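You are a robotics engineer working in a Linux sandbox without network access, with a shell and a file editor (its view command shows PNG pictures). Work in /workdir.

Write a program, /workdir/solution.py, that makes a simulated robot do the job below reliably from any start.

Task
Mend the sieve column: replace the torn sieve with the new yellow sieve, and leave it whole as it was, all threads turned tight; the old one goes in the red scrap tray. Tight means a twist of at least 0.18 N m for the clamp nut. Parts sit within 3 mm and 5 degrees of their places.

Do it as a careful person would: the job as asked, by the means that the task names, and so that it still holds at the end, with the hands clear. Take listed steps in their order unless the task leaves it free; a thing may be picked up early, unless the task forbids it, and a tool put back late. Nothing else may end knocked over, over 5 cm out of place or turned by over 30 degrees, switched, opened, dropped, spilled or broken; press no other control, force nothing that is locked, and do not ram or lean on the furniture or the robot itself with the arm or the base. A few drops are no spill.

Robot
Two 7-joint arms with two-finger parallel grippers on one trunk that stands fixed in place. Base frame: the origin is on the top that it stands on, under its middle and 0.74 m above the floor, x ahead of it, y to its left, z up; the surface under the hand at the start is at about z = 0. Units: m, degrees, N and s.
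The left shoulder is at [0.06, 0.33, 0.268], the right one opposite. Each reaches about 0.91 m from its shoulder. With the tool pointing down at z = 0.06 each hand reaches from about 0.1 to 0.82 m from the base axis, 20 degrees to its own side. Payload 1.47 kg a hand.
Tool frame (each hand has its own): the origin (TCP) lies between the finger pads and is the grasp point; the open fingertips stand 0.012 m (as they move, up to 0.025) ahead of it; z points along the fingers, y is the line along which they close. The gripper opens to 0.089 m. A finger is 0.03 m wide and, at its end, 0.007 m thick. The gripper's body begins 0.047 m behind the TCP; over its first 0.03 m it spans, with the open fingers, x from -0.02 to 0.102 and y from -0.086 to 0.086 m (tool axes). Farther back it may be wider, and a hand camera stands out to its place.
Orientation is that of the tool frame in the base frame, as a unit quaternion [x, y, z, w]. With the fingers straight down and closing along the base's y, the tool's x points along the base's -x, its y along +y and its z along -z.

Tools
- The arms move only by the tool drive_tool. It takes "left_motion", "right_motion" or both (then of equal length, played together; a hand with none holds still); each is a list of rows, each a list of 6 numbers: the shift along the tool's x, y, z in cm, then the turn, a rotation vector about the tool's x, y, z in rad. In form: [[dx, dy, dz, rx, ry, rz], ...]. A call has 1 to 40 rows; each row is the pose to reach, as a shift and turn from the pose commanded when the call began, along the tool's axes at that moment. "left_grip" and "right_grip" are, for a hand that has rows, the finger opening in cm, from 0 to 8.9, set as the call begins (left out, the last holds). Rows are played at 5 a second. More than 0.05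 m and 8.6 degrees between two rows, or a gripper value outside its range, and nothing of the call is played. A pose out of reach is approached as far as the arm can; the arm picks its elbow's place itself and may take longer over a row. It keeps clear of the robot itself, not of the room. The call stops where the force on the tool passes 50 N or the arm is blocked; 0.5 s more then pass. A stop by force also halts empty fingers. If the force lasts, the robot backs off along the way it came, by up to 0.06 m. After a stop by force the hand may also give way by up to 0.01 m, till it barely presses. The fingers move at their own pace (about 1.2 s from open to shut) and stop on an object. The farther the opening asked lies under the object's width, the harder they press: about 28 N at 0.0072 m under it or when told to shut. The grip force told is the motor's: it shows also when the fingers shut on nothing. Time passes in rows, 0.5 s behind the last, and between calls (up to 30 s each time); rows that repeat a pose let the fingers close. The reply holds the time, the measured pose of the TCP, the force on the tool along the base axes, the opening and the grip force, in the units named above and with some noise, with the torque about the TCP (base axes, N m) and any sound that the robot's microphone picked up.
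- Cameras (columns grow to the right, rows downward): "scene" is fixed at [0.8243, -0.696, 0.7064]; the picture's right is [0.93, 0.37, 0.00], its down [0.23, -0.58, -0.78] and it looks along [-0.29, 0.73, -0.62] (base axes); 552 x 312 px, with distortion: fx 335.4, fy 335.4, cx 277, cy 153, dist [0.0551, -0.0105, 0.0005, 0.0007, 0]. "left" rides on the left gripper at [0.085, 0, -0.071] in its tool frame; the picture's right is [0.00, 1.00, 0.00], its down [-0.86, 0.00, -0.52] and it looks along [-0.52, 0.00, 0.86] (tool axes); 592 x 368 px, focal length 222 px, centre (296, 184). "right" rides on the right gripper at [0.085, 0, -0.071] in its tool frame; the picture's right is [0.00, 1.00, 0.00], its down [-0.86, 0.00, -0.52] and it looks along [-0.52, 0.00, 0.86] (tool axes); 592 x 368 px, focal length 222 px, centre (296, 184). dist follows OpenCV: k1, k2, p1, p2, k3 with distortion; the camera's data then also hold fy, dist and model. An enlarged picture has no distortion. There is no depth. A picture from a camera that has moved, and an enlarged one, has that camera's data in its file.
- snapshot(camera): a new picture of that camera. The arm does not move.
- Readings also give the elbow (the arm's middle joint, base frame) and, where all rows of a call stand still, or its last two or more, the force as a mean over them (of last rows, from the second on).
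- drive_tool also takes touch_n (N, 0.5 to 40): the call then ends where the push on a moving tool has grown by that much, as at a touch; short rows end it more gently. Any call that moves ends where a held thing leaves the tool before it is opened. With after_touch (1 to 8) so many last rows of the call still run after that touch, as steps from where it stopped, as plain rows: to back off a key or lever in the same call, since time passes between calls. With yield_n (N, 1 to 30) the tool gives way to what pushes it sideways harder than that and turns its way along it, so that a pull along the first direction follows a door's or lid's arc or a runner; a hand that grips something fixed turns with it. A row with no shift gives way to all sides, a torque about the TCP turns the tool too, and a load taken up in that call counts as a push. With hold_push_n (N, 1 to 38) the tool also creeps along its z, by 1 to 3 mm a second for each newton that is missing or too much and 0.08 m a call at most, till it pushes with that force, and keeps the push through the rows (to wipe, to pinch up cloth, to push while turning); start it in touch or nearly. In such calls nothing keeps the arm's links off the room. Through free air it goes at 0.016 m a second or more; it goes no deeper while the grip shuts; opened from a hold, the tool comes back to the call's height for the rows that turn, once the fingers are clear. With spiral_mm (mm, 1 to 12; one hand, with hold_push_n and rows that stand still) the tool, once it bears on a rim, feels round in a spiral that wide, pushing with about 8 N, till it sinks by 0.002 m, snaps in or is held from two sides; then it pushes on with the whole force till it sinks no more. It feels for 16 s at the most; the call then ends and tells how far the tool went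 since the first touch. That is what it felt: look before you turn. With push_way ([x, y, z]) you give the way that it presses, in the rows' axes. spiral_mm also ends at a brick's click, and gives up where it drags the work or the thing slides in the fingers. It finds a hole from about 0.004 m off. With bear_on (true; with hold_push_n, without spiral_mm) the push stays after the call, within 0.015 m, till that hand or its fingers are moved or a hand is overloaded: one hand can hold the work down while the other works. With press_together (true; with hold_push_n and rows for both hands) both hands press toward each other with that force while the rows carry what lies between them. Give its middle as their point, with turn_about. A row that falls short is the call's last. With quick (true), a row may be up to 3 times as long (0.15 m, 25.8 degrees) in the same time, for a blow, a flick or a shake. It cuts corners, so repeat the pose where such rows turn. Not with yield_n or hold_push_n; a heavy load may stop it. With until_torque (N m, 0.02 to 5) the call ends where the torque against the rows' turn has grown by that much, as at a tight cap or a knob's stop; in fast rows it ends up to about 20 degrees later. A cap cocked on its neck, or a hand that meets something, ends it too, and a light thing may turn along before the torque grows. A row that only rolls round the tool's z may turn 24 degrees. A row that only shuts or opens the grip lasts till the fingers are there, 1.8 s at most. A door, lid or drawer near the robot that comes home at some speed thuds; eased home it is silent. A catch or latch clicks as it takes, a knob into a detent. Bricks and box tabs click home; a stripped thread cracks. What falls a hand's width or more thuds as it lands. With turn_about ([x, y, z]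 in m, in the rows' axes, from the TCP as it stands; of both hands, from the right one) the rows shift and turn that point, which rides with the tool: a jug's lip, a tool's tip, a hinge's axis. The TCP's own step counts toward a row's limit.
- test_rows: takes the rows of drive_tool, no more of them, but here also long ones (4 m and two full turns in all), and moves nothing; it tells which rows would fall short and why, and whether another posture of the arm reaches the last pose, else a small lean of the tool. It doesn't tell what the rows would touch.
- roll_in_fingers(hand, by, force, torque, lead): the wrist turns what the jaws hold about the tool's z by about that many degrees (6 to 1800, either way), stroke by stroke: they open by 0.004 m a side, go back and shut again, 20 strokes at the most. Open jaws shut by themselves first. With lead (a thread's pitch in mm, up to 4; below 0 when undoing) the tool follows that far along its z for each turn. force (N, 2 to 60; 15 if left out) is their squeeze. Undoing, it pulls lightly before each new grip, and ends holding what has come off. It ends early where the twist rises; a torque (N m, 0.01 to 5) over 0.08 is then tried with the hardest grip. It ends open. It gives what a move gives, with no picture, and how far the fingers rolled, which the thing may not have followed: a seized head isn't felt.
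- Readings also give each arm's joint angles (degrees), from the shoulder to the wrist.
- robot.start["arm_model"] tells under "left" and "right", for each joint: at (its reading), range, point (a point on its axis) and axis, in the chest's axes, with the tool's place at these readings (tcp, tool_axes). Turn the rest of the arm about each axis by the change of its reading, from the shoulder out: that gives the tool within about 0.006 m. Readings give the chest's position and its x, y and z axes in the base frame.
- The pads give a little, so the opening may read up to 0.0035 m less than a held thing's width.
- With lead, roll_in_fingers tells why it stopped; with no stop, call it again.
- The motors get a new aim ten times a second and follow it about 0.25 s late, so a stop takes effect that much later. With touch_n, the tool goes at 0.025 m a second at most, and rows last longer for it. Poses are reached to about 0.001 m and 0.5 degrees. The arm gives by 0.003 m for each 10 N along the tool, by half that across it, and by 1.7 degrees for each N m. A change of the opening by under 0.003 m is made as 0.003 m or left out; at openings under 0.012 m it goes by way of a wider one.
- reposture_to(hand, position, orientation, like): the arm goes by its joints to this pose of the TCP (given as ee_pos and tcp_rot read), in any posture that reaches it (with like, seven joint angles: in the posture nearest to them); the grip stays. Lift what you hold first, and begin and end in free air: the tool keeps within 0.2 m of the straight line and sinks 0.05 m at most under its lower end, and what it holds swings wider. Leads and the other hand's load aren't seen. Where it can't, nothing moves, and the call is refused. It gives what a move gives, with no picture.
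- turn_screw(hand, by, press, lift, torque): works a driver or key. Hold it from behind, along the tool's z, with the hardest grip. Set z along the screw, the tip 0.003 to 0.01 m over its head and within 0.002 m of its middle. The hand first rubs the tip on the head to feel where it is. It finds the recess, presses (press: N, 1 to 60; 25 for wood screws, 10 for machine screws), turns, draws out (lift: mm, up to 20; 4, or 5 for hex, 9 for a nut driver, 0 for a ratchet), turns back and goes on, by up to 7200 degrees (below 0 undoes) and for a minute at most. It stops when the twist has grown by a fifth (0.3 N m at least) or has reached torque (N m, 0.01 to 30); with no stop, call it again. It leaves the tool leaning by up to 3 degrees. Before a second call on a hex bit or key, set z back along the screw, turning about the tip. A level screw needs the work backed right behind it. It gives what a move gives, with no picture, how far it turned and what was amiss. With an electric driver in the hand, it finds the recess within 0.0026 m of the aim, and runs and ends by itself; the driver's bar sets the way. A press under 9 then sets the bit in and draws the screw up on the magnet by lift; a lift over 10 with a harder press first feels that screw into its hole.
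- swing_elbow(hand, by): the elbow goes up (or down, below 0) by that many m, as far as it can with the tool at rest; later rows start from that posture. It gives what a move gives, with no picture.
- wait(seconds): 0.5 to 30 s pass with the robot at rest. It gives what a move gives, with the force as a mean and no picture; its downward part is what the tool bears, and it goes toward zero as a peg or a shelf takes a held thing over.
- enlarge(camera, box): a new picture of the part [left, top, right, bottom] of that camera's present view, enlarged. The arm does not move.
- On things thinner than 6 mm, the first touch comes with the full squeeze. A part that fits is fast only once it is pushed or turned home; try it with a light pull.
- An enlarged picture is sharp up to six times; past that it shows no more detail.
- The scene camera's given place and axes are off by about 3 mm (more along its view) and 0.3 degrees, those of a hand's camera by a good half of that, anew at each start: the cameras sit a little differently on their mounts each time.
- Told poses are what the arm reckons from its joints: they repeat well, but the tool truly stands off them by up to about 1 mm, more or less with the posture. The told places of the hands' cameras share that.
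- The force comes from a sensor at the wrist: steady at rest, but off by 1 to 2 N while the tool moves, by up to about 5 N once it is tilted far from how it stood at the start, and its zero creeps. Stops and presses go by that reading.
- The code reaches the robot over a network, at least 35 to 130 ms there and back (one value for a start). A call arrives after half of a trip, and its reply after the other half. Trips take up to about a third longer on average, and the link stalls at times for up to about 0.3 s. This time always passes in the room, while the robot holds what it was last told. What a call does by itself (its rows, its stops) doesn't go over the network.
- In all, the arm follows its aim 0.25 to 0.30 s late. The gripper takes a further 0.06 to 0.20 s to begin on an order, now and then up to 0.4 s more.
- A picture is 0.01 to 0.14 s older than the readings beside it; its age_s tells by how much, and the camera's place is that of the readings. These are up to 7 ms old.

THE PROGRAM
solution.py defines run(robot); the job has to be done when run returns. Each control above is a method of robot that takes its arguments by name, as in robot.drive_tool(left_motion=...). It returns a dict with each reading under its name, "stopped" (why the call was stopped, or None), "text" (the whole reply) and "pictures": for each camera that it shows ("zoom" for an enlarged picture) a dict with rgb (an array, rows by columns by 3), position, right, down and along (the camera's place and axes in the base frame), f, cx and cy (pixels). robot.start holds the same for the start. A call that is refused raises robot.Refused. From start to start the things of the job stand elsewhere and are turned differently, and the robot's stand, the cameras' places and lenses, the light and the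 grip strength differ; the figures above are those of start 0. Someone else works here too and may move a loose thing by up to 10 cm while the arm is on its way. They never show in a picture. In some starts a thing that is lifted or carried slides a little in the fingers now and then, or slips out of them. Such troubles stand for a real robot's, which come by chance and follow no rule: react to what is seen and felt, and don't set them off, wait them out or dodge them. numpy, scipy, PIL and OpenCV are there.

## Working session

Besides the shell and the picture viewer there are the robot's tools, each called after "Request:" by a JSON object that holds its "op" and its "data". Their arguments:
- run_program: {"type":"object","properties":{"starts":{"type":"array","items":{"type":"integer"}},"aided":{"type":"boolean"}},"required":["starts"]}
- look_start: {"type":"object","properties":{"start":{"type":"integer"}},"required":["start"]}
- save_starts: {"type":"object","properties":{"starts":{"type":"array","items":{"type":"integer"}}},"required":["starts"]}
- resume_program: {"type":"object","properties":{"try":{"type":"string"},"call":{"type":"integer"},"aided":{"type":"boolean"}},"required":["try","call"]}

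Start 0 reads:
time: 0.0
left_ee_pos: [0.3677, 0.1356, 0.3928]
left_tcp_rot: [0.0, 1.0, 0.0, 0.0]
left_contact_force: [0.0, 0.0, 0.1]
left_torque: [0.0, -0.01, 0.0]
left_opening: 0.0889
left_finger_force: 0.1
left_joint angles: [52.5, -21.6, -15.4, 110.4, -5.7, 90.6, -142.0]
left_elbow: [0.034, 0.387, 0.5589]
right_ee_pos: [0.3315, -0.2081, 0.3534]
right_tcp_rot: [0.0, 1.0, 0.0, 0.0]
right_contact_force: [0.1, -0.1, 0.0]
right_torque: [0.02, 0.01, 0.0]
right_opening: 0.0889
right_finger_force: 0.0
right_joint angles: [61.6, -39.7, -24.7, 126.7, -15.5, 90.3, -137.9]
right_elbow: [0.008, -0.473, 0.5239]
chest position: [0.0001, -0.0, 0.2679]
chest axes: [[1.0, -0.0004, 0.0], [0.0004, 1.0, 0.0], [0.0, 0.0, 1.0]]
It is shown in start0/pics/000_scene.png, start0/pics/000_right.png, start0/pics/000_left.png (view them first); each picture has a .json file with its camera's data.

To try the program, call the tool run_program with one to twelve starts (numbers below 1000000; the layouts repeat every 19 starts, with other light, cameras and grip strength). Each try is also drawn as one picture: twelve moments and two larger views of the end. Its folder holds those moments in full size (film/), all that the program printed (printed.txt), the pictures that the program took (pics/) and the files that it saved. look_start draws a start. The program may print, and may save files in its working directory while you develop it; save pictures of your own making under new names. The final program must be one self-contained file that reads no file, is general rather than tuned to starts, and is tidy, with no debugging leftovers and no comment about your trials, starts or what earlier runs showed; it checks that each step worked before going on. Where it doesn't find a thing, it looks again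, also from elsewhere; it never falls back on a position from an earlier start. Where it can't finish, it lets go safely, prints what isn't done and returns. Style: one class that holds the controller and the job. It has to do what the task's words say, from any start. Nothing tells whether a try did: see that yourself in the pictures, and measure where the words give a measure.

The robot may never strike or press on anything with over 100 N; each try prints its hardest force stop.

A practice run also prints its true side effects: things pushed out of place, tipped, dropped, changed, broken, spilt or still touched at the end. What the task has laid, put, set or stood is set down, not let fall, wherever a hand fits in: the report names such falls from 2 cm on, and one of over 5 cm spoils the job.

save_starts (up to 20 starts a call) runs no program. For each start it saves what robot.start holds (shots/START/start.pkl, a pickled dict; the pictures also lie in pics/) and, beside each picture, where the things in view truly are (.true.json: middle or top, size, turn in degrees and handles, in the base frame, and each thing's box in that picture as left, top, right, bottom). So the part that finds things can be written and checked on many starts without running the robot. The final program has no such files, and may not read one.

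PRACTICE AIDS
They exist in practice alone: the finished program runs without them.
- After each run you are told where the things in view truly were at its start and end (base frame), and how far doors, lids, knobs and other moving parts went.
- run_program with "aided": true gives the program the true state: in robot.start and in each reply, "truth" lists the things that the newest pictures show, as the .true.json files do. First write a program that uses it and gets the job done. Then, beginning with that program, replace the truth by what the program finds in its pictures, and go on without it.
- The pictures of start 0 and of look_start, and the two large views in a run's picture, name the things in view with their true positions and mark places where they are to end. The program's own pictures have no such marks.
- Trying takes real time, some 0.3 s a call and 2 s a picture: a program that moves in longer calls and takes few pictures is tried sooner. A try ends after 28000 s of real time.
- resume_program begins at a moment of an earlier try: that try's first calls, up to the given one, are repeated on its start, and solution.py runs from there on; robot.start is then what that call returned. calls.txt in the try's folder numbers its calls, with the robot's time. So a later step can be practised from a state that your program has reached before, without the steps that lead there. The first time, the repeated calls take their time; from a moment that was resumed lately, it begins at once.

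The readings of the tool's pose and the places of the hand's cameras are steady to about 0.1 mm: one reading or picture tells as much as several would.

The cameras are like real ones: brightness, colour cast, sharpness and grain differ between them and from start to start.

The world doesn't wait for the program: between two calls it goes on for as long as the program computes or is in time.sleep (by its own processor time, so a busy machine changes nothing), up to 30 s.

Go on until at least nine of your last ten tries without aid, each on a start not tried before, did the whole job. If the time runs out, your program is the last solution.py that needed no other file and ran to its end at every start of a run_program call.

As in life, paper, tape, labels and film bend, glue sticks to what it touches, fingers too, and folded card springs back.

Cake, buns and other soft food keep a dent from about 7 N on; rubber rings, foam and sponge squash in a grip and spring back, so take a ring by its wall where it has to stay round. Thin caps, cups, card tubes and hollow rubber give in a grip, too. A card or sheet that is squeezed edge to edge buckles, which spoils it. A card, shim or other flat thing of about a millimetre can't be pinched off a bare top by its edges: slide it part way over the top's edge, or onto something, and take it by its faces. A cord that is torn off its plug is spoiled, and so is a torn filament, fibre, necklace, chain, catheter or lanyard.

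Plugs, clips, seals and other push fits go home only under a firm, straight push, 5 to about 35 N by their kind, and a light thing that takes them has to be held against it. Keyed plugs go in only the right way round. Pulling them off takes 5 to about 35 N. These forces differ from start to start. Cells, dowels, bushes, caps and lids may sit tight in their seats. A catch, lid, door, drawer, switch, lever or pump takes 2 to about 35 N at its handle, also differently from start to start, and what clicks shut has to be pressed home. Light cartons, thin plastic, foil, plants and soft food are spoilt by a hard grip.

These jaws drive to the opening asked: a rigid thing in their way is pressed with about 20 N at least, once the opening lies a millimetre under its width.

```bash
cd /workdir; ls -laR . | head -50; cat start0/pics/*.json; nproc; free -g
```

```text
.:
total 16
drwxr-xr-x  4 agent agent 4096 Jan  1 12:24 .
drwxr-xr-x 22 root  root  4096 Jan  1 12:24 ..
drwxr-xr-x  2 agent agent 4096 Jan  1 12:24 pics
drwxr-xr-x  3 agent agent 4096 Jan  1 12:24 start0

./pics:
total 8
drwxr-xr-x 2 agent agent 4096 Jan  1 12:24 .
drwxr-xr-x 4 agent agent 4096 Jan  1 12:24 ..

./start0:
total 12
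drwxr-xr-x 3 agent agent 4096 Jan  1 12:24 .
drwxr-xr-x 4 agent agent 4096 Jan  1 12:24 ..
drwxr-xr-x 2 agent agent 4096 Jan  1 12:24 pics

./start0/pics:
total 928
drwxr-xr-x 2 agent agent   4096 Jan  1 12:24 .
drwxr-xr-x 3 agent agent   4096 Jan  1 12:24 ..
-rw-r--r-- 1 agent agent    193 Jan  1  1970 000_left.json
-rw-r--r-- 1 agent agent 311584 Jan  1  1970 000_left.png
-rw-r--r-- 1 agent agent    197 Jan  1  1970 000_right.json
-rw-r--r-- 1 agent agent 320418 Jan  1  1970 000_right.png
-rw-r--r-- 1 agent agent    272 Jan  1  1970 000_scene.json
-rw-r--r-- 1 agent agent 289649 Jan  1  1970 000_scene.png
{"position": [0.2828, 0.1358, 0.4635], "right": [0.0009, 1.0, 0.0], "down": [0.8569, -0.0008, 0.5155], "along": [0.5155, -0.0004, -0.8569], "f": 221.8, "cx": 296.0, "cy": 184.0, "age_s": 0.022}{"position": [0.2459, -0.207, 0.4252], "right": [0.0009, 1.0, -0.0014], "down": [0.8571, -0.0001, 0.5151], "along": [0.5151, -0.0016, -0.8571], "f": 221.8, "cx": 296.0, "cy": 184.0, "age_s": 0.038}{"position": [0.8243, -0.696, 0.7064], "right": [0.9286, 0.3712, 0.0], "down": [0.2309, -0.5776, -0.783], "along": [-0.2906, 0.7271, -0.622], "f": 335.4, "cx": 277.0, "cy": 153.0, "fy": 335.4, "dist": [0.0551, -0.0105, 0.0005, 0.0007, 0], "model": "radial", "age_s": 0.02}2
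               total        used        free      shared  buff/cache   available
Mem:               3           0           3           0           0           3
Swap:              0           0           0
```

View /workdir/start0/pics/000_scene.png

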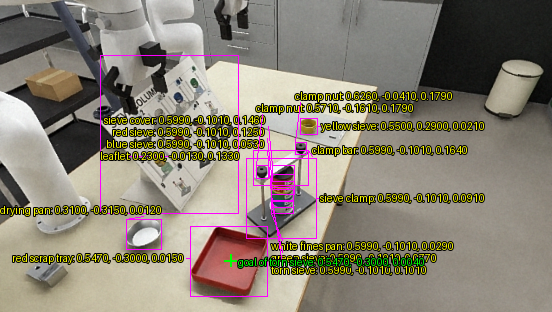

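View /workdir/start0/pics/000_right.png

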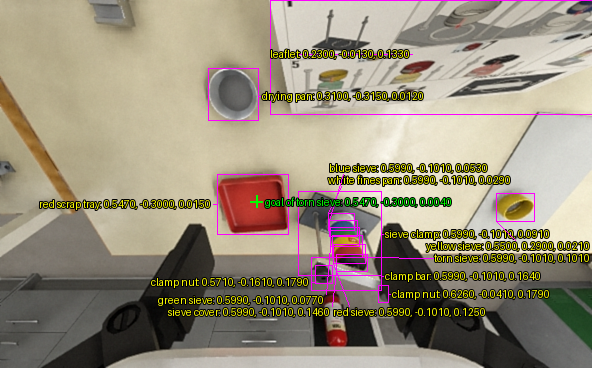

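View /workdir/start0/pics/000_left.png

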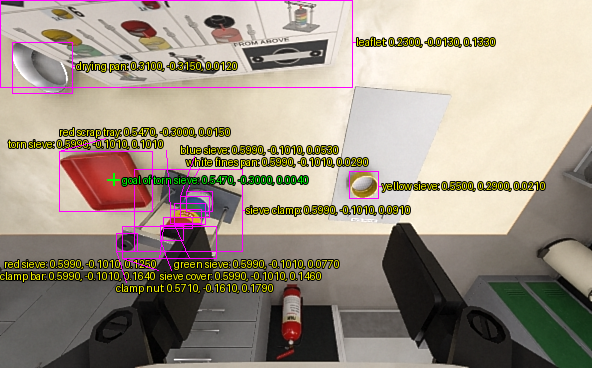

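Request:
{"op": "save_starts", "data": {"starts": [0,1,2,3,4,5,6,7,8,9,10,11,12,13,14,15,16,17,18]}}

```text
shots/0: start.pkl, pics/000_scene.true.json, pics/000_right.true.json, pics/000_left.true.json
shots/1: start.pkl, pics/000_scene.true.json, pics/000_right.true.json, pics/000_left.true.json
shots/2: start.pkl, pics/000_scene.true.json, pics/000_right.true.json, pics/000_left.true.json
shots/3: start.pkl, pics/000_scene.true.json, pics/000_right.true.json, pics/000_left.true.json
shots/4: start.pkl, pics/000_scene.true.json, pics/000_right.true.json, pics/000_left.true.json
shots/5: start.pkl, pics/000_scene.true.json, pics/000_right.true.json, pics/000_left.true.json
shots/6: start.pkl, pics/000_scene.true.json, pics/000_right.true.json, pics/000_left.true.json
shots/7: start.pkl, pics/000_scene.true.json, pics/000_right.true.json, pics/000_left.true.json
shots/8: start.pkl, pics/000_scene.true.json, pics/000_right.true.json, pics/000_left.true.json
shots/9: start.pkl, pics/000_scene.true.json, pics/000_right.true.json, pics/000_left.true.json
shots/10: start.pkl, pics/000_scene.true.json, pics/000_right.true.json, pics/000_left.true.json
shots/11: start.pkl, pics/000_scene.true.json, pics/000_right.true.json, pics/000_left.true.json
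shots/12: start.pkl, pics/000_scene.true.json, pics/000_right.true.json, pics/000_left.true.json
shots/13: start.pkl, pics/000_scene.true.json, pics/000_right.true.json, pics/000_left.true.json
shots/14: start.pkl, pics/000_scene.true.json, pics/000_right.true.json, pics/000_left.true.json
shots/15: start.pkl, pics/000_scene.true.json, pics/000_right.true.json, pics/000_left.true.json
shots/16: start.pkl, pics/000_scene.true.json, pics/000_right.true.json, pics/000_left.true.json
shots/17: start.pkl, pics/000_scene.true.json, pics/000_right.true.json, pics/000_left.true.json
shots/18: start.pkl, pics/000_scene.true.json, pics/000_right.true.json, pics/000_left.true.json
```

```bash
cd /workdir; ls -R shots/0; cat shots/0/pics/000_scene.true.json; python3 -c "
import pickle
d=pickle.load(open('shots/0/start.pkl','rb'))
for k,v in d.items():
    if k=='pictures':
        for c,p in v.items(): print(c,{a:(b if a!='rgb' else b.shape) for a,b in p.items()})
    else: print(k,v)
"; python3 -c "import cv2,scipy,numpy,sys;print(cv2.__version__,scipy.__version__,numpy.__version__,sys.version)"; pip list 2>/dev/null
```

```text
shots/0:
pics
start.pkl

shots/0/pics:
000_left.json
000_left.png
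000_left.true.json
000_right.json
000_right.png
000_right.true.json
000_scene.json
000_scene.png
000_scene.true.json
{"time_s": 0.0, "things": [{"name": "sieve clamp", "centre": [0.599, -0.101, 0.091], "size": [0.18, 0.096, 0.183], "yaw": 65.0, "tilt": 0, "foot_top_z": [0.0, 0.183], "box": [246, 158, 316, 238]}, {"name": "white fines pan", "centre": [0.599, -0.101, 0.029], "size": [0.06, 0.06, 0.03], "yaw": 65.0, "tilt": 0, "foot_top_z": [0.014, 0.044], "box": [271, 200, 293, 213]}, {"name": "blue sieve", "centre": [0.599, -0.101, 0.053], "size": [0.06, 0.06, 0.03], "yaw": 65.0, "tilt": 0, "foot_top_z": [0.038, 0.068], "box": [271, 194, 293, 207]}, {"name": "green sieve", "centre": [0.599, -0.101, 0.077], "size": [0.06, 0.06, 0.03], "yaw": 65.0, "tilt": 0, "foot_top_z": [0.062, 0.092], "box": [271, 189, 293, 201]}, {"name": "yellow sieve", "centre": [0.55, 0.29, 0.021], "size": [0.06, 0.06, 0.03], "yaw": 85.0, "tilt": 0, "foot_top_z": [0.006, 0.036], "box": [300, 118, 317, 134]}, {"name": "red sieve", "centre": [0.599, -0.101, 0.125], "size": [0.06, 0.06, 0.03], "yaw": 65.0, "tilt": 0, "foot_top_z": [0.11, 0.14], "box": [271, 174, 294, 187]}, {"name": "sieve cover", "centre": [0.599, -0.101, 0.146], "size": [0.059, 0.059, 0.023], "yaw": 65.0, "tilt": 0, "foot_top_z": [0.135, 0.158], "box": [272, 165, 294, 181]}, {"name": "clamp bar", "centre": [0.599, -0.101, 0.164], "size": [0.164, 0.024, 0.01], "yaw": 65.0, "tilt": 0, "foot_top_z": [0.159, 0.169], "box": [253, 150, 308, 185]}, {"name": "clamp nut", "centre": [0.571, -0.161, 0.179], "size": [0.028, 0.027, 0.021], "yaw": 65.0, "tilt": 0, "foot_top_z": [0.169, 0.19], "box": [256, 165, 268, 178]}, {"name": "clamp nut", "centre": [0.626, -0.041, 0.179], "size": [0.028, 0.027, 0.021], "yaw": 65.0, "tilt": 0, "foot_top_z": [0.169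, 0.19], "box": [295, 142, 306, 154]}, {"name": "torn sieve", "centre": [0.599, -0.101, 0.101], "size": [0.06, 0.06, 0.03], "yaw": 65.0, "tilt": 0, "foot_top_z": [0.086, 0.116], "box": [271, 181, 294, 194]}, {"name": "red scrap tray", "top": [0.547, -0.3, 0.004], "size": [0.128, 0.128], "yaw": 95.0}, {"name": "leaflet", "centre": [0.23, -0.013, 0.133], "size": [0.42, 0.193, 0.265], "yaw": 95.0, "tilt": 0, "foot_top_z": [0.0, 0.265], "box": [100, 55, 238, 213]}, {"name": "drying pan", "centre": [0.31, -0.315, 0.012], "size": [0.081, 0.083, 0.023], "yaw": -79.0, "tilt": 0, "foot_top_z": [0.0, 0.023], "box": [126, 219, 161, 249]}, {"name": "red scrap tray", "centre": [0.547, -0.3, 0.015], "size": [0.14, 0.14, 0.03], "yaw": 95.0, "tilt": 0, "foot_top_z": [0.0, 0.03], "box": [190, 226, 267, 296]}]}stopped None
text time: 0.0
left_ee_pos: [0.3677, 0.1356, 0.3928]
left_tcp_rot: [0.0, 1.0, 0.0, 0.0]
left_contact_force: [0.0, 0.0, 0.1]
left_torque: [0.0, -0.01, 0.0]
left_opening: 0.0889
left_finger_force: 0.1
left_joint angles: [52.5, -21.6, -15.4, 110.4, -5.7, 90.6, -142.0]
left_elbow: [0.034, 0.387, 0.5589]
right_ee_pos: [0.3315, -0.2081, 0.3534]
right_tcp_rot: [0.0, 1.0, 0.0, 0.0]
right_contact_force: [0.1, -0.1, 0.0]
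right_torque: [0.02, 0.01, 0.0]
right_opening: 0.0889
right_finger_force: 0.0
right_joint angles: [61.6, -39.7, -24.7, 126.7, -15.5, 90.3, -137.9]
right_elbow: [0.008, -0.473, 0.5239]
chest position: [0.0001, -0.0, 0.2679]
chest axes: [[1.0, -0.0004, 0.0], [0.0004, 1.0, 0.0], [0.0, 0.0, 1.0]]
time 0.0
left_ee_pos [0.3677, 0.1356, 0.3928]
left_tcp_rot [0.0, 1.0, 0.0, 0.0]
left_contact_force [0.0, 0.0, 0.1]
left_torque [0.0, -0.01, 0.0]
left_opening 0.0889
left_finger_force 0.1
left_joint angles [52.5, -21.6, -15.4, 110.4, -5.7, 90.6, -142.0]
left_elbow [0.034, 0.387, 0.5589]
right_ee_pos [0.3315, -0.2081, 0.3534]
right_tcp_rot [0.0, 1.0, 0.0, 0.0]
right_contact_force [0.1, -0.1, 0.0]
right_torque [0.02, 0.01, 0.0]
right_opening 0.0889
right_finger_force 0.0
right_joint angles [61.6, -39.7, -24.7, 126.7, -15.5, 90.3, -137.9]
right_elbow [0.008, -0.473, 0.5239]
chest position [0.0001, -0.0, 0.2679]
chest axes [[1.0, -0.0004, 0.0], [0.0004, 1.0, 0.0], [0.0, 0.0, 1.0]]
scene {'position': array([ 0.8243, -0.696 ,  0.7064]), 'right': array([0.9286, 0.3712, 0.    ]), 'down': array([ 0.2309, -0.5776, -0.783 ]), 'along': array([-0.2906,  0.7271, -0.622 ]), 'f': 335.4, 'cx': 277.0, 'cy': 153.0, 'fy': 335.4, 'dist': array([ 0.0551, -0.0105,  0.0005,  0.0007,  0.    ]), 'model': 'radial', 'age_s': 0.02, 'rgb': (312, 552, 3)}
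right {'position': array([ 0.2459, -0.207 ,  0.4252]), 'right': array([ 9.0e-04,  1.0e+00, -1.4e-03]), 'down': array([ 8.571e-01, -1.000e-04,  5.151e-01]), 'along': array([ 0.5151, -0.0016, -0.8571]), 'f': 221.8, 'cx': 296.0, 'cy': 184.0, 'age_s': 0.038, 'rgb': (368, 592, 3)}
left {'position': array([0.2828, 0.1358, 0.4635]), 'right': array([9.e-04, 1.e+00, 0.e+00]), 'down': array([ 8.569e-01, -8.000e-04,  5.155e-01]), 'along': array([ 5.155e-01, -4.000e-04, -8.569e-01]), 'f': 221.8, 'cx': 296.0, 'cy': 184.0, 'age_s': 0.022, 'rgb': (368, 592, 3)}
arm_model {'left': {'at': [52.49, -21.65, -15.45, 110.35, -5.66, 90.6, -141.97], 'range': [[-175.0, 175.0], [-116.0, 118.0], [-175.0, 175.0], [-3.0, 181.0], [-175.0, 175.0], [-95.0, 178.0], [-175.0, 175.0]], 'point': [[0.06, 0.33, 0.0], [0.06, 0.33, 0.0], [-0.0058, 0.4157, 0.2724], [0.0339, 0.387, 0.291], [0.3077, 0.1824, 0.3716], [0.3077, 0.1824, 0.3716], [0.3676, 0.1356, 0.2746]], 'axis': [[0.0, 0.0, -1.0], [0.7933, 0.6088, 0.0], [0.2246, -0.2927, -0.9295], [0.6139, 0.7832, -0.0983], [-0.7876, 0.6161, -0.0101], [0.6161, 0.7876, 0.0003], [0.0, -0.0004, 1.0]], 'slides': [False, False, False, False, False, False, False], 'tcp': [0.3676, 0.1357, 0.1248], 'tool_axes': [[-1.0, 0.0001, 0.0], [0.0001, 1.0, 0.0004], [0.0, 0.0004, -1.0]]}, 'right': {'at': [61.64, -39.71, -24.66, 126.74, -15.46, 90.34, -137.89], 'range': [[-175.0, 175.0], [-116.0, 118.0], [-175.0, 175.0], [-3.0, 181.0], [-175.0, 175.0], [-95.0, 178.0], [-175.0, 175.0]], 'point': [[0.06, -0.33, 0.0], [0.06, -0.33, 0.0], [-0.0289, -0.4947, 0.2255], [0.0078, -0.4728, 0.2559], [0.2754, -0.2587, 0.3324], [0.2754, -0.2587, 0.3324], [0.3318, -0.2078, 0.2353]], 'axis': [[0.0, 0.0, 1.0], [-0.88, 0.4749, 0.0], [-0.3034, -0.5622, 0.7693], [-0.6474, 0.7141, 0.2665], [0.7418, 0.6706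, 0.0051], [-0.6706, 0.7418, 0.0], [-0.0006, -0.0006, -1.0]], 'slides': [False, False, False, False, False, False, False], 'tcp': [0.3317, -0.2079, 0.0855], 'tool_axes': [[-1.0, 0.0, 0.0006], [0.0, 1.0, -0.0006], [-0.0006, -0.0006, -1.0]]}}
4.12.0 1.16.1 2.3.5 3.13.15 (main, Aug  5 2026, 12:25:43) [GCC 15.3.0]
```

```bash
cd /workdir; cat > tools.py <<'E'
import json,pickle,numpy as np,cv2
def load(s): return pickle.load(open(f'/workdir/shots/{s}/start.pkl','rb'))
def truth(s):
    out={}
    for c in('scene','left','right'):
        for t in json.load(open(f'/workdir/shots/{s}/pics/000_{c}.true.json'))['things']:
            k=t['name']+('_top' if 'top' in t else '')
            if k=='clamp nut':
                if all(t['centre']!=o['centre'] for o in out.setdefault(k,[])): out[k].append(t)
            else: out.setdefault(k,t)
    return out
E
python3 -c "
from tools import *
for s in range(19):
    T=truth(s);d=load(s)
    print('==',s,d['left_ee_pos'],d['right_ee_pos'],d['pictures']['scene']['position'],d['chest position'])
    for k,t in T.items():
        if k=='clamp nut':
            for n in t: print('   nut',n['centre'],n['size'],n['yaw'])
        else: print('  ',k,t.get('centre',t.get('top')),t['size'],t['yaw'])
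"
```

```text
== 0 [0.3677, 0.1356, 0.3928] [0.3315, -0.2081, 0.3534] [ 0.8243 -0.696   0.7064] [0.0001, -0.0, 0.2679]
   sieve clamp [0.599, -0.101, 0.091] [0.18, 0.096, 0.183] 65.0
   white fines pan [0.599, -0.101, 0.029] [0.06, 0.06, 0.03] 65.0
   blue sieve [0.599, -0.101, 0.053] [0.06, 0.06, 0.03] 65.0
   green sieve [0.599, -0.101, 0.077] [0.06, 0.06, 0.03] 65.0
   yellow sieve [0.55, 0.29, 0.021] [0.06, 0.06, 0.03] 85.0
   red sieve [0.599, -0.101, 0.125] [0.06, 0.06, 0.03] 65.0
   sieve cover [0.599, -0.101, 0.146] [0.059, 0.059, 0.023] 65.0
   clamp bar [0.599, -0.101, 0.164] [0.164, 0.024, 0.01] 65.0
   nut [0.571, -0.161, 0.179] [0.028, 0.027, 0.021] 65.0
   nut [0.626, -0.041, 0.179] [0.028, 0.027, 0.021] 65.0
   torn sieve [0.599, -0.101, 0.101] [0.06, 0.06, 0.03] 65.0
   red scrap tray_top [0.547, -0.3, 0.004] [0.128, 0.128] 95.0
   leaflet [0.23, -0.013, 0.133] [0.42, 0.193, 0.265] 95.0
   drying pan [0.31, -0.315, 0.012] [0.081, 0.083, 0.023] -79.0
   red scrap tray [0.547, -0.3, 0.015] [0.14, 0.14, 0.03] 95.0
== 1 [0.3285, 0.2133, 0.4364] [0.3778, -0.1023, 0.3614] [0.9699 0.6345 0.6504] [-0.0, -0.0002, 0.268]
   sieve clamp [0.535, 0.098, 0.091] [0.18, 0.096, 0.183] 138.0
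   white fines pan [0.535, 0.098, 0.029] [0.06, 0.06, 0.03] 138.0
   blue sieve [0.535, 0.098, 0.053] [0.06, 0.06, 0.03] 138.0
   green sieve [0.535, 0.098, 0.077] [0.06, 0.06, 0.03] 138.0
   yellow sieve [0.508, 0.324, 0.021] [0.06, 0.06, 0.03] 90.0
   red sieve [0.535, 0.098, 0.125] [0.06, 0.06, 0.03] 138.0
   sieve cover [0.535, 0.098, 0.146] [0.059, 0.059, 0.023] 138.0
   clamp bar [0.535, 0.098, 0.164] [0.164, 0.024, 0.01] 138.0
   nut [0.584, 0.053, 0.179] [0.028, 0.027, 0.021] 138.0
   nut [0.486, 0.142, 0.179] [0.028, 0.027, 0.021] 138.0
   torn sieve [0.535, 0.098, 0.101] [0.06, 0.06, 0.03] 138.0
   red scrap tray_top [0.493, -0.278, 0.004] [0.128, 0.128] 85.0
   leaflet [0.21, 0.023, 0.133] [0.42, 0.193, 0.265] 97.0
   drying pan [0.26, -0.265, 0.012] [0.081, 0.083, 0.023] -79.0
   red scrap tray [0.493, -0.278, 0.015] [0.14, 0.14, 0.03] 85.0
== 2 [0.3764, 0.1084, 0.4308] [0.311, -0.2382, 0.4122] [ 1.1843 -0.7972  0.9149] [0.0001, -0.0001, 0.268]
   sieve clamp [0.511, -0.116, 0.091] [0.18, 0.096, 0.183] 35.0
   white fines pan [0.511, -0.116, 0.029] [0.06, 0.06, 0.03] 35.0
   blue sieve [0.511, -0.116, 0.053] [0.06, 0.06, 0.03] 35.0
   green sieve [0.511, -0.116, 0.077] [0.06, 0.06, 0.03] 35.0
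   yellow sieve [0.476, 0.295, 0.021] [0.06, 0.06, 0.03] 91.0
   red sieve [0.511, -0.116, 0.125] [0.06, 0.06, 0.03] 35.0
   sieve cover [0.511, -0.116, 0.146] [0.059, 0.059, 0.023] 35.0
   clamp bar [0.511, -0.116, 0.164] [0.164, 0.024, 0.01] 35.0
   nut [0.458, -0.154, 0.179] [0.028, 0.027, 0.021] 35.0
   nut [0.565, -0.078, 0.179] [0.028, 0.027, 0.021] 35.0
   torn sieve [0.511, -0.116, 0.101] [0.06, 0.06, 0.03] 35.0
   red scrap tray_top [0.486, -0.31, 0.004] [0.128, 0.128] 74.0
   leaflet [0.187, -0.02, 0.133] [0.42, 0.193, 0.265] 94.0
   drying pan [0.26, -0.315, 0.012] [0.081, 0.083, 0.023] -79.0
   red scrap tray [0.486, -0.31, 0.015] [0.14, 0.14, 0.03] 74.0
== 3 [0.2894, 0.2638, 0.4057] [0.3274, -0.3302, 0.3577] [1.0298 0.5754 0.6675] [-0.0, 0.0001, 0.2679]
   sieve clamp [0.488, 0.15, 0.091] [0.18, 0.096, 0.183] 148.0
   white fines pan [0.488, 0.15, 0.029] [0.06, 0.06, 0.03] 148.0
   blue sieve [0.488, 0.15, 0.053] [0.06, 0.06, 0.03] 148.0
   green sieve [0.488, 0.15, 0.077] [0.06, 0.06, 0.03] 148.0
   yellow sieve [0.485, 0.357, 0.021] [0.06, 0.06, 0.03] 88.0
   red sieve [0.488, 0.15, 0.125] [0.06, 0.06, 0.03] 148.0
   sieve cover [0.488, 0.15, 0.146] [0.059, 0.059, 0.023] 148.0
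   clamp bar [0.488, 0.15, 0.164] [0.164, 0.024, 0.01] 148.0
   nut [0.544, 0.114, 0.179] [0.028, 0.027, 0.021] 148.0
   nut [0.433, 0.185, 0.179] [0.028, 0.027, 0.021] 148.0
   torn sieve [0.488, 0.15, 0.101] [0.06, 0.06, 0.03] 148.0
   red scrap tray_top [0.501, -0.218, 0.004] [0.128, 0.128] 110.0
   drying pan [0.26, -0.265, 0.012] [0.081, 0.083, 0.023] -79.0
   leaflet [0.174, 0.059, 0.133] [0.42, 0.193, 0.265] 90.0
   red scrap tray [0.501, -0.218, 0.015] [0.14, 0.14, 0.03] 110.0
   support block [0.12, -0.425, 0.015] [0.081, 0.04, 0.03] 178.0
== 4 [0.3792, 0.096, 0.3814] [0.3262, -0.2157, 0.4472] [ 0.9562 -0.7344  0.6792] [0.0002, -0.0, 0.2682]
   sieve clamp [0.517, -0.131, 0.091] [0.18, 0.096, 0.183] 107.0
   white fines pan [0.517, -0.131, 0.029] [0.06, 0.06, 0.03] 107.0
   blue sieve [0.517, -0.131, 0.053] [0.06, 0.06, 0.03] 107.0
   green sieve [0.517, -0.131, 0.077] [0.06, 0.06, 0.03] 107.0
   yellow sieve [0.559, 0.187, 0.021] [0.06, 0.06, 0.03] 81.0
   red sieve [0.517, -0.131, 0.125] [0.06, 0.06, 0.03] 107.0
   sieve cover [0.517, -0.131, 0.146] [0.059, 0.059, 0.023] 107.0
   clamp bar [0.517, -0.131, 0.164] [0.164, 0.024, 0.01] 107.0
   nut [0.536, -0.194, 0.179] [0.028, 0.027, 0.021] 107.0
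   nut [0.497, -0.068, 0.179] [0.028, 0.027, 0.021] 107.0
   torn sieve [0.517, -0.131, 0.101] [0.06, 0.06, 0.03] 107.0
   red scrap tray_top [0.529, -0.385, 0.004] [0.128, 0.128] 97.0
   leaflet [0.246, -0.129, 0.133] [0.42, 0.193, 0.265] 84.0
   sieve board [0.528, 0.228, 0.007] [0.19, 0.33, 0.014] 81.0
== 5 [0.3578, 0.1602, 0.3922] [0.3717, -0.1233, 0.3563] [ 0.8719 -0.6596  0.6857] [0.0001, 0.0, 0.268]
   sieve clamp [0.56, 0.015, 0.091] [0.18, 0.096, 0.183] 132.0
   white fines pan [0.56, 0.015, 0.029] [0.06, 0.06, 0.03] 132.0
   blue sieve [0.56, 0.015, 0.053] [0.06, 0.06, 0.03] 132.0
   green sieve [0.56, 0.015, 0.077] [0.06, 0.06, 0.03] 132.0
   yellow sieve [0.549, 0.315, 0.021] [0.06, 0.06, 0.03] 93.0
   red sieve [0.56, 0.015, 0.125] [0.06, 0.06, 0.03] 132.0
   sieve cover [0.56, 0.015, 0.146] [0.059, 0.059, 0.023] 132.0
   clamp bar [0.56, 0.015, 0.164] [0.164, 0.024, 0.01] 132.0
   nut [0.604, -0.034, 0.179] [0.028, 0.027, 0.021] 132.0
   nut [0.516, 0.064, 0.179] [0.028, 0.027, 0.021] 132.0
   torn sieve [0.56, 0.015, 0.101] [0.06, 0.06, 0.03] 132.0
   red scrap tray_top [0.529, -0.271, 0.004] [0.128, 0.128] 104.0
   leaflet [0.218, -0.017, 0.133] [0.42, 0.193, 0.265] 84.0
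   drying pan [0.31, -0.315, 0.012] [0.081, 0.083, 0.023] -79.0
   red scrap tray [0.529, -0.271, 0.015] [0.14, 0.14, 0.03] 104.0
== 6 [0.3822, 0.0849, 0.4047] [0.3455, -0.1843, 0.3483] [1.0734 0.3707 0.8189] [0.0002, -0.0002, 0.2682]
   sieve clamp [0.556, -0.067, 0.091] [0.18, 0.096, 0.183] 140.0
   white fines pan [0.556, -0.067, 0.029] [0.06, 0.06, 0.03] 140.0
   blue sieve [0.556, -0.067, 0.053] [0.06, 0.06, 0.03] 140.0
   green sieve [0.556, -0.067, 0.077] [0.06, 0.06, 0.03] 140.0
   yellow sieve [0.531, 0.298, 0.021] [0.06, 0.06, 0.03] 91.0
   red sieve [0.556, -0.067, 0.125] [0.06, 0.06, 0.03] 140.0
   sieve cover [0.556, -0.067, 0.146] [0.059, 0.059, 0.023] 140.0
   clamp bar [0.556, -0.067, 0.164] [0.164, 0.024, 0.01] 140.0
   nut [0.606, -0.109, 0.179] [0.028, 0.027, 0.021] 140.0
   nut [0.505, -0.025, 0.179] [0.028, 0.027, 0.021] 140.0
   torn sieve [0.556, -0.067, 0.101] [0.06, 0.06, 0.03] 140.0
   red scrap tray_top [0.525, -0.283, 0.004] [0.128, 0.128] 58.0
   leaflet [0.252, -0.016, 0.133] [0.42, 0.193, 0.265] 84.0
   drying pan [0.31, -0.315, 0.012] [0.081, 0.083, 0.023] -79.0
   red scrap tray [0.525, -0.283, 0.015] [0.14, 0.14, 0.03] 58.0
== 7 [0.4117, 0.2128, 0.4156] [0.3624, -0.1485, 0.4018] [0.8486 0.703  0.6499] [-0.0, 0.0001, 0.2679]
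   sieve clamp [0.57, 0.05, 0.091] [0.18, 0.096, 0.183] 97.0
   white fines pan [0.57, 0.05, 0.029] [0.06, 0.06, 0.03] 97.0
   blue sieve [0.57, 0.05, 0.053] [0.06, 0.06, 0.03] 97.0
   green sieve [0.57, 0.05, 0.077] [0.06, 0.06, 0.03] 97.0
   yellow sieve [0.554, 0.31, 0.021] [0.06, 0.06, 0.03] 92.0
   red sieve [0.57, 0.05, 0.125] [0.06, 0.06, 0.03] 97.0
   sieve cover [0.57, 0.05, 0.146] [0.059, 0.059, 0.023] 97.0
   clamp bar [0.57, 0.05, 0.164] [0.164, 0.024, 0.01] 97.0
   nut [0.578, -0.016, 0.179] [0.028, 0.027, 0.021] 97.0
   nut [0.562, 0.115, 0.179] [0.028, 0.027, 0.021] 97.0
   torn sieve [0.57, 0.05, 0.101] [0.06, 0.06, 0.03] 97.0
   red scrap tray_top [0.527, -0.322, 0.004] [0.128, 0.128] 104.0
   leaflet [0.239, -0.017, 0.133] [0.42, 0.193, 0.265] 88.0
   drying pan [0.31, -0.315, 0.012] [0.081, 0.083, 0.023] -79.0
   sieve board [0.514, 0.345, 0.007] [0.19, 0.33, 0.014] 92.0
== 8 [0.3849, 0.0717, 0.3862] [0.3231, -0.2215, 0.3907] [1.0076 0.5264 0.7014] [0.0001, 0.0001, 0.2681]
   sieve clamp [0.489, -0.108, 0.091] [0.18, 0.096, 0.183] 99.0
   white fines pan [0.489, -0.108, 0.029] [0.06, 0.06, 0.03] 99.0
   blue sieve [0.489, -0.108, 0.053] [0.06, 0.06, 0.03] 99.0
   green sieve [0.489, -0.108, 0.077] [0.06, 0.06, 0.03] 99.0
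   yellow sieve [0.557, 0.296, 0.021] [0.06, 0.06, 0.03] 90.0
   red sieve [0.489, -0.108, 0.125] [0.06, 0.06, 0.03] 99.0
   sieve cover [0.489, -0.108, 0.146] [0.059, 0.059, 0.023] 99.0
   clamp bar [0.489, -0.108, 0.164] [0.164, 0.024, 0.01] 99.0
   nut [0.499, -0.174, 0.179] [0.028, 0.027, 0.021] 99.0
   nut [0.479, -0.043, 0.179] [0.028, 0.027, 0.021] 99.0
   torn sieve [0.489, -0.108, 0.101] [0.06, 0.06, 0.03] 99.0
   red scrap tray_top [0.511, -0.31, 0.004] [0.128, 0.128] 93.0
   leaflet [0.246, -0.001, 0.133] [0.42, 0.193, 0.265] 94.0
   drying pan [0.31, -0.315, 0.012] [0.081, 0.083, 0.023] -79.0
   red scrap tray [0.511, -0.31, 0.015] [0.14, 0.14, 0.03] 93.0
== 9 [0.356, 0.1629, 0.3468] [0.3518, -0.1726, 0.3568] [ 0.7402 -0.7105  0.808 ] [0.0001, -0.0002, 0.2681]
   sieve clamp [0.476, -0.01, 0.091] [0.18, 0.096, 0.183] 131.0
   white fines pan [0.476, -0.01, 0.029] [0.06, 0.06, 0.03] 131.0
   blue sieve [0.476, -0.01, 0.053] [0.06, 0.06, 0.03] 131.0
   green sieve [0.476, -0.01, 0.077] [0.06, 0.06, 0.03] 131.0
   yellow sieve [0.555, 0.231, 0.021] [0.06, 0.06, 0.03] 89.0
   red sieve [0.476, -0.01, 0.125] [0.06, 0.06, 0.03] 131.0
   sieve cover [0.476, -0.01, 0.146] [0.059, 0.059, 0.023] 131.0
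   clamp bar [0.476, -0.01, 0.164] [0.164, 0.024, 0.01] 131.0
   nut [0.52, -0.06, 0.179] [0.028, 0.027, 0.021] 131.0
   nut [0.433, 0.04, 0.179] [0.028, 0.027, 0.021] 131.0
   torn sieve [0.476, -0.01, 0.101] [0.06, 0.06, 0.03] 131.0
   red scrap tray_top [0.519, -0.372, 0.004] [0.128, 0.128] 74.0
   leaflet [0.228, -0.059, 0.133] [0.42, 0.193, 0.265] 89.0
   sieve board [0.517, 0.268, 0.007] [0.19, 0.33, 0.014] 89.0
   drying pan [0.31, -0.365, 0.012] [0.081, 0.083, 0.023] -79.0
   red scrap tray [0.519, -0.372, 0.015] [0.14, 0.14, 0.03] 74.0
== 10 [0.3733, 0.1178, 0.422] [0.3941, -0.2432, 0.3452] [1.1016 0.6292 1.0943] [0.0, -0.0, 0.2681]
   sieve clamp [0.444, -0.053, 0.091] [0.18, 0.096, 0.183] 74.0
   white fines pan [0.444, -0.053, 0.029] [0.06, 0.06, 0.03] 74.0
   blue sieve [0.444, -0.053, 0.053] [0.06, 0.06, 0.03] 74.0
   green sieve [0.444, -0.053, 0.077] [0.06, 0.06, 0.03] 74.0
   yellow sieve [0.544, 0.31, 0.021] [0.06, 0.06, 0.03] 96.0
   red sieve [0.444, -0.053, 0.125] [0.06, 0.06, 0.03] 74.0
   sieve cover [0.444, -0.053, 0.146] [0.059, 0.059, 0.023] 74.0
   clamp bar [0.444, -0.053, 0.164] [0.164, 0.024, 0.01] 74.0
   nut [0.426, -0.116, 0.179] [0.028, 0.027, 0.021] 74.0
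   nut [0.463, 0.011, 0.179] [0.028, 0.027, 0.021] 74.0
   torn sieve [0.444, -0.053, 0.101] [0.06, 0.06, 0.03] 74.0
   red scrap tray_top [0.526, -0.284, 0.004] [0.128, 0.128] 115.0
   drying pan [0.31, -0.315, 0.012] [0.081, 0.083, 0.023] -79.0
   red scrap tray [0.526, -0.284, 0.015] [0.14, 0.14, 0.03] 115.0
   leaflet [0.22, -0.028, 0.133] [0.42, 0.193, 0.265] 85.0
== 11 [0.3843, 0.0754, 0.4183] [0.3784, -0.2664, 0.3589] [ 0.7708 -0.6393  0.803 ] [-0.0002, -0.0002, 0.2678]
   sieve clamp [0.459, -0.075, 0.091] [0.18, 0.096, 0.183] 22.0
   white fines pan [0.459, -0.075, 0.029] [0.06, 0.06, 0.03] 22.0
   blue sieve [0.459, -0.075, 0.053] [0.06, 0.06, 0.03] 22.0
   green sieve [0.459, -0.075, 0.077] [0.06, 0.06, 0.03] 22.0
   yellow sieve [0.532, 0.304, 0.021] [0.06, 0.06, 0.03] 86.0
   red sieve [0.459, -0.075, 0.125] [0.06, 0.06, 0.03] 22.0
   sieve cover [0.459, -0.075, 0.146] [0.059, 0.059, 0.023] 22.0
   clamp bar [0.459, -0.075, 0.164] [0.164, 0.024, 0.01] 22.0
   nut [0.397, -0.099, 0.179] [0.028, 0.027, 0.021] 22.0
   nut [0.52, -0.051, 0.179] [0.028, 0.027, 0.021] 22.0
   torn sieve [0.459, -0.075, 0.101] [0.06, 0.06, 0.03] 22.0
   red scrap tray_top [0.536, -0.314, 0.004] [0.128, 0.128] 101.0
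   drying pan [0.31, -0.315, 0.012] [0.081, 0.083, 0.023] -79.0
   leaflet [0.224, -0.028, 0.133] [0.42, 0.193, 0.265] 87.0
   red scrap tray [0.536, -0.314, 0.015] [0.14, 0.14, 0.03] 101.0
== 12 [0.3163, 0.0496, 0.4175] [0.3125, -0.2362, 0.426] [0.778  0.4763 0.8228] [0.0001, -0.0001, 0.268]
   sieve clamp [0.493, -0.094, 0.091] [0.18, 0.096, 0.183] 131.0
   white fines pan [0.493, -0.094, 0.029] [0.06, 0.06, 0.03] 131.0
   blue sieve [0.493, -0.094, 0.053] [0.06, 0.06, 0.03] 131.0
   green sieve [0.493, -0.094, 0.077] [0.06, 0.06, 0.03] 131.0
   yellow sieve [0.545, 0.228, 0.021] [0.06, 0.06, 0.03] 90.0
   red sieve [0.493, -0.094, 0.125] [0.06, 0.06, 0.03] 131.0
   sieve cover [0.493, -0.094, 0.146] [0.059, 0.059, 0.023] 131.0
   clamp bar [0.493, -0.094, 0.164] [0.164, 0.024, 0.01] 131.0
   nut [0.537, -0.144, 0.179] [0.028, 0.027, 0.021] 131.0
   nut [0.449, -0.045, 0.179] [0.028, 0.027, 0.021] 131.0
   torn sieve [0.493, -0.094, 0.101] [0.06, 0.06, 0.03] 131.0
   red scrap tray_top [0.519, -0.348, 0.004] [0.128, 0.128] 90.0
   leaflet [0.25, -0.061, 0.133] [0.42, 0.193, 0.265] 89.0
   drying pan [0.31, -0.365, 0.012] [0.081, 0.083, 0.023] -79.0
== 13 [0.3851, 0.0705, 0.4277] [0.3, -0.2515, 0.45] [0.9557 0.5949 1.129 ] [-0.0001, 0.0001, 0.2679]
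   sieve clamp [0.475, -0.151, 0.091] [0.18, 0.096, 0.183] 139.0
   white fines pan [0.475, -0.151, 0.029] [0.06, 0.06, 0.03] 139.0
   blue sieve [0.475, -0.151, 0.053] [0.06, 0.06, 0.03] 139.0
   green sieve [0.475, -0.151, 0.077] [0.06, 0.06, 0.03] 139.0
   yellow sieve [0.54, 0.196, 0.021] [0.06, 0.06, 0.03] 89.0
   red sieve [0.475, -0.151, 0.125] [0.06, 0.06, 0.03] 139.0
   sieve cover [0.475, -0.151, 0.146] [0.059, 0.059, 0.023] 139.0
   clamp bar [0.475, -0.151, 0.164] [0.164, 0.024, 0.01] 139.0
   nut [0.525, -0.194, 0.179] [0.028, 0.027, 0.021] 139.0
   nut [0.426, -0.107, 0.179] [0.028, 0.027, 0.021] 139.0
   torn sieve [0.475, -0.151, 0.101] [0.06, 0.06, 0.03] 139.0
   red scrap tray_top [0.521, -0.388, 0.004] [0.128, 0.128] 117.0
   leaflet [0.239, -0.112, 0.133] [0.42, 0.193, 0.265] 88.0
== 14 [0.3705, 0.125, 0.4019] [0.3484, -0.179, 0.391] [1.0116 0.545  0.6966] [-0.0002, 0.0, 0.268]
   sieve clamp [0.55, -0.108, 0.091] [0.18, 0.096, 0.183] 87.0
   white fines pan [0.55, -0.108, 0.029] [0.06, 0.06, 0.03] 87.0
   blue sieve [0.55, -0.108, 0.053] [0.06, 0.06, 0.03] 87.0
   green sieve [0.55, -0.108, 0.077] [0.06, 0.06, 0.03] 87.0
   yellow sieve [0.543, 0.306, 0.021] [0.06, 0.06, 0.03] 87.0
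   red sieve [0.55, -0.108, 0.125] [0.06, 0.06, 0.03] 87.0
   sieve cover [0.55, -0.108, 0.146] [0.059, 0.059, 0.023] 87.0
   clamp bar [0.55, -0.108, 0.164] [0.164, 0.024, 0.01] 87.0
   nut [0.546, -0.174, 0.179] [0.028, 0.027, 0.021] 87.0
   nut [0.553, -0.042, 0.179] [0.028, 0.027, 0.021] 87.0
   torn sieve [0.55, -0.108, 0.101] [0.06, 0.06, 0.03] 87.0
   red scrap tray_top [0.548, -0.309, 0.004] [0.128, 0.128] 98.0
   leaflet [0.22, -0.011, 0.133] [0.42, 0.193, 0.265] 86.0
   drying pan [0.31, -0.315, 0.012] [0.081, 0.083, 0.023] -79.0
== 15 [0.3805, 0.0922, 0.4203] [0.3568, -0.2949, 0.3467] [1.1835 0.7444 0.8705] [0.0002, -0.0, 0.2679]
   sieve clamp [0.507, -0.131, 0.091] [0.18, 0.096, 0.183] 134.0
   white fines pan [0.506, -0.131, 0.029] [0.06, 0.06, 0.03] 134.0
   blue sieve [0.506, -0.131, 0.053] [0.06, 0.06, 0.03] 134.0
   green sieve [0.506, -0.131, 0.077] [0.06, 0.06, 0.03] 134.0
   yellow sieve [0.552, 0.26, 0.021] [0.06, 0.06, 0.03] 92.0
   red sieve [0.506, -0.131, 0.125] [0.06, 0.06, 0.03] 134.0
   sieve cover [0.506, -0.131, 0.146] [0.059, 0.059, 0.023] 134.0
   clamp bar [0.507, -0.131, 0.164] [0.164, 0.024, 0.01] 134.0
   nut [0.553, -0.178, 0.179] [0.028, 0.027, 0.021] 134.0
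   nut [0.46, -0.084, 0.179] [0.028, 0.027, 0.021] 134.0
   torn sieve [0.506, -0.131, 0.101] [0.06, 0.06, 0.03] 134.0
   red scrap tray_top [0.536, -0.344, 0.004] [0.128, 0.128] 69.0
   drying pan [0.31, -0.365, 0.012] [0.081, 0.083, 0.023] -79.0
   leaflet [0.219, -0.058, 0.133] [0.42, 0.193, 0.265] 83.0
   red scrap tray [0.536, -0.344, 0.015] [0.14, 0.14, 0.03] 69.0
   support block [0.169, -0.525, 0.015] [0.081, 0.04, 0.03] 178.0
== 16 [0.3556, 0.1643, 0.4064] [0.3606, -0.1523, 0.4394] [ 0.8385 -0.5779  0.7974] [-0.0, 0.0002, 0.2679]
   sieve clamp [0.507, -0.04, 0.091] [0.18, 0.096, 0.183] 45.0
   white fines pan [0.507, -0.04, 0.029] [0.06, 0.06, 0.03] 45.0
   blue sieve [0.507, -0.04, 0.053] [0.06, 0.06, 0.03] 45.0
   green sieve [0.507, -0.04, 0.077] [0.06, 0.06, 0.03] 45.0
   yellow sieve [0.538, 0.302, 0.021] [0.06, 0.06, 0.03] 90.0
   red sieve [0.507, -0.04, 0.125] [0.06, 0.06, 0.03] 45.0
   sieve cover [0.507, -0.04, 0.146] [0.059, 0.059, 0.023] 45.0
   clamp bar [0.507, -0.04, 0.164] [0.164, 0.024, 0.01] 45.0
   nut [0.461, -0.087, 0.179] [0.028, 0.027, 0.021] 45.0
   nut [0.553, 0.007, 0.179] [0.028, 0.027, 0.021] 45.0
   torn sieve [0.507, -0.04, 0.101] [0.06, 0.06, 0.03] 45.0
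   red scrap tray_top [0.521, -0.277, 0.004] [0.128, 0.128] 90.0
   leaflet [0.245, -0.019, 0.133] [0.42, 0.193, 0.265] 85.0
== 17 [0.3778, 0.2669, 0.3765] [0.3676, -0.1346, 0.3613] [ 0.954  -0.4489  0.7957] [0.0002, -0.0001, 0.268]
   sieve clamp [0.488, 0.056, 0.091] [0.18, 0.096, 0.183] 75.0
   white fines pan [0.488, 0.056, 0.029] [0.06, 0.06, 0.03] 75.0
   blue sieve [0.488, 0.056, 0.053] [0.06, 0.06, 0.03] 75.0
   green sieve [0.488, 0.056, 0.077] [0.06, 0.06, 0.03] 75.0
   yellow sieve [0.559, 0.402, 0.021] [0.06, 0.06, 0.03] 85.0
   red sieve [0.488, 0.056, 0.125] [0.06, 0.06, 0.03] 75.0
   sieve cover [0.488, 0.056, 0.146] [0.059, 0.059, 0.023] 75.0
   clamp bar [0.488, 0.056, 0.164] [0.164, 0.024, 0.01] 75.0
   nut [0.471, -0.008, 0.179] [0.028, 0.027, 0.021] 75.0
   nut [0.505, 0.12, 0.179] [0.028, 0.027, 0.021] 75.0
   torn sieve [0.488, 0.056, 0.101] [0.06, 0.06, 0.03] 75.0
   red scrap tray_top [0.52, -0.203, 0.004] [0.128, 0.128] 114.0
   leaflet [0.227, 0.108, 0.133] [0.42, 0.193, 0.265] 92.0
   drying pan [0.31, -0.215, 0.012] [0.081, 0.083, 0.023] -79.0
   red scrap tray [0.52, -0.203, 0.015] [0.14, 0.14, 0.03] 114.0
   sieve board [0.524, 0.442, 0.007] [0.19, 0.33, 0.014] 85.0
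== 18 [0.3783, 0.1014, 0.4024] [0.3464, -0.1828, 0.3915] [ 0.765  -0.7164  0.7346] [-0.0001, -0.0, 0.2681]
   sieve clamp [0.502, -0.038, 0.091] [0.18, 0.096, 0.183] 43.0
   white fines pan [0.502, -0.038, 0.029] [0.06, 0.06, 0.03] 43.0
   blue sieve [0.502, -0.038, 0.053] [0.06, 0.06, 0.03] 43.0
   green sieve [0.502, -0.038, 0.077] [0.06, 0.06, 0.03] 43.0
   yellow sieve [0.481, 0.267, 0.021] [0.06, 0.06, 0.03] 96.0
   red sieve [0.502, -0.038, 0.125] [0.06, 0.06, 0.03] 43.0
   sieve cover [0.502, -0.038, 0.146] [0.059, 0.059, 0.023] 43.0
   clamp bar [0.502, -0.038, 0.164] [0.164, 0.024, 0.01] 43.0
   nut [0.454, -0.083, 0.179] [0.028, 0.027, 0.021] 43.0
   nut [0.55, 0.007, 0.179] [0.028, 0.027, 0.021] 43.0
   torn sieve [0.502, -0.038, 0.101] [0.06, 0.06, 0.03] 43.0
   red scrap tray_top [0.458, -0.315, 0.004] [0.128, 0.128] 74.0
   leaflet [0.198, -0.042, 0.133] [0.42, 0.193, 0.265] 90.0
   red scrap tray [0.458, -0.315, 0.015] [0.14, 0.14, 0.03] 74.0
   drying pan [0.26, -0.365, 0.012] [0.081, 0.083, 0.023] -79.0
   sieve board [0.439, 0.298, 0.007] [0.19, 0.33, 0.014] 96.0
```

```bash
cd /workdir; mkdir -p v; python3 -c "
from tools import *
ims=[load(s)['pictures']['scene']['rgb'] for s in range(19)]
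print([i.shape for i in ims])
ims=[cv2.resize(i,(552,312)) for i in ims]
for k in range(2):
    sub=ims[k*10:k*10+12]
    while len(sub)<12: sub.append(np.zeros_like(ims[0]))
    M=np.vstack([np.hstack(sub[r*3:r*3+3]) for r in range(4)])
    cv2.imwrite(f'v/scenes{k}.png',M[:,:,::-1])
"
```

```text
[(312, 552, 3), (312, 552, 3), (312, 552, 3), (312, 552, 3), (312, 552, 3), (312, 552, 3), (312, 552, 3), (312, 552, 3), (312, 552, 3), (312, 552, 3), (312, 552, 3), (312, 552, 3), (312, 552, 3), (312, 552, 3), (312, 552, 3), (312, 552, 3), (312, 552, 3), (312, 552, 3), (312, 552, 3)]
```

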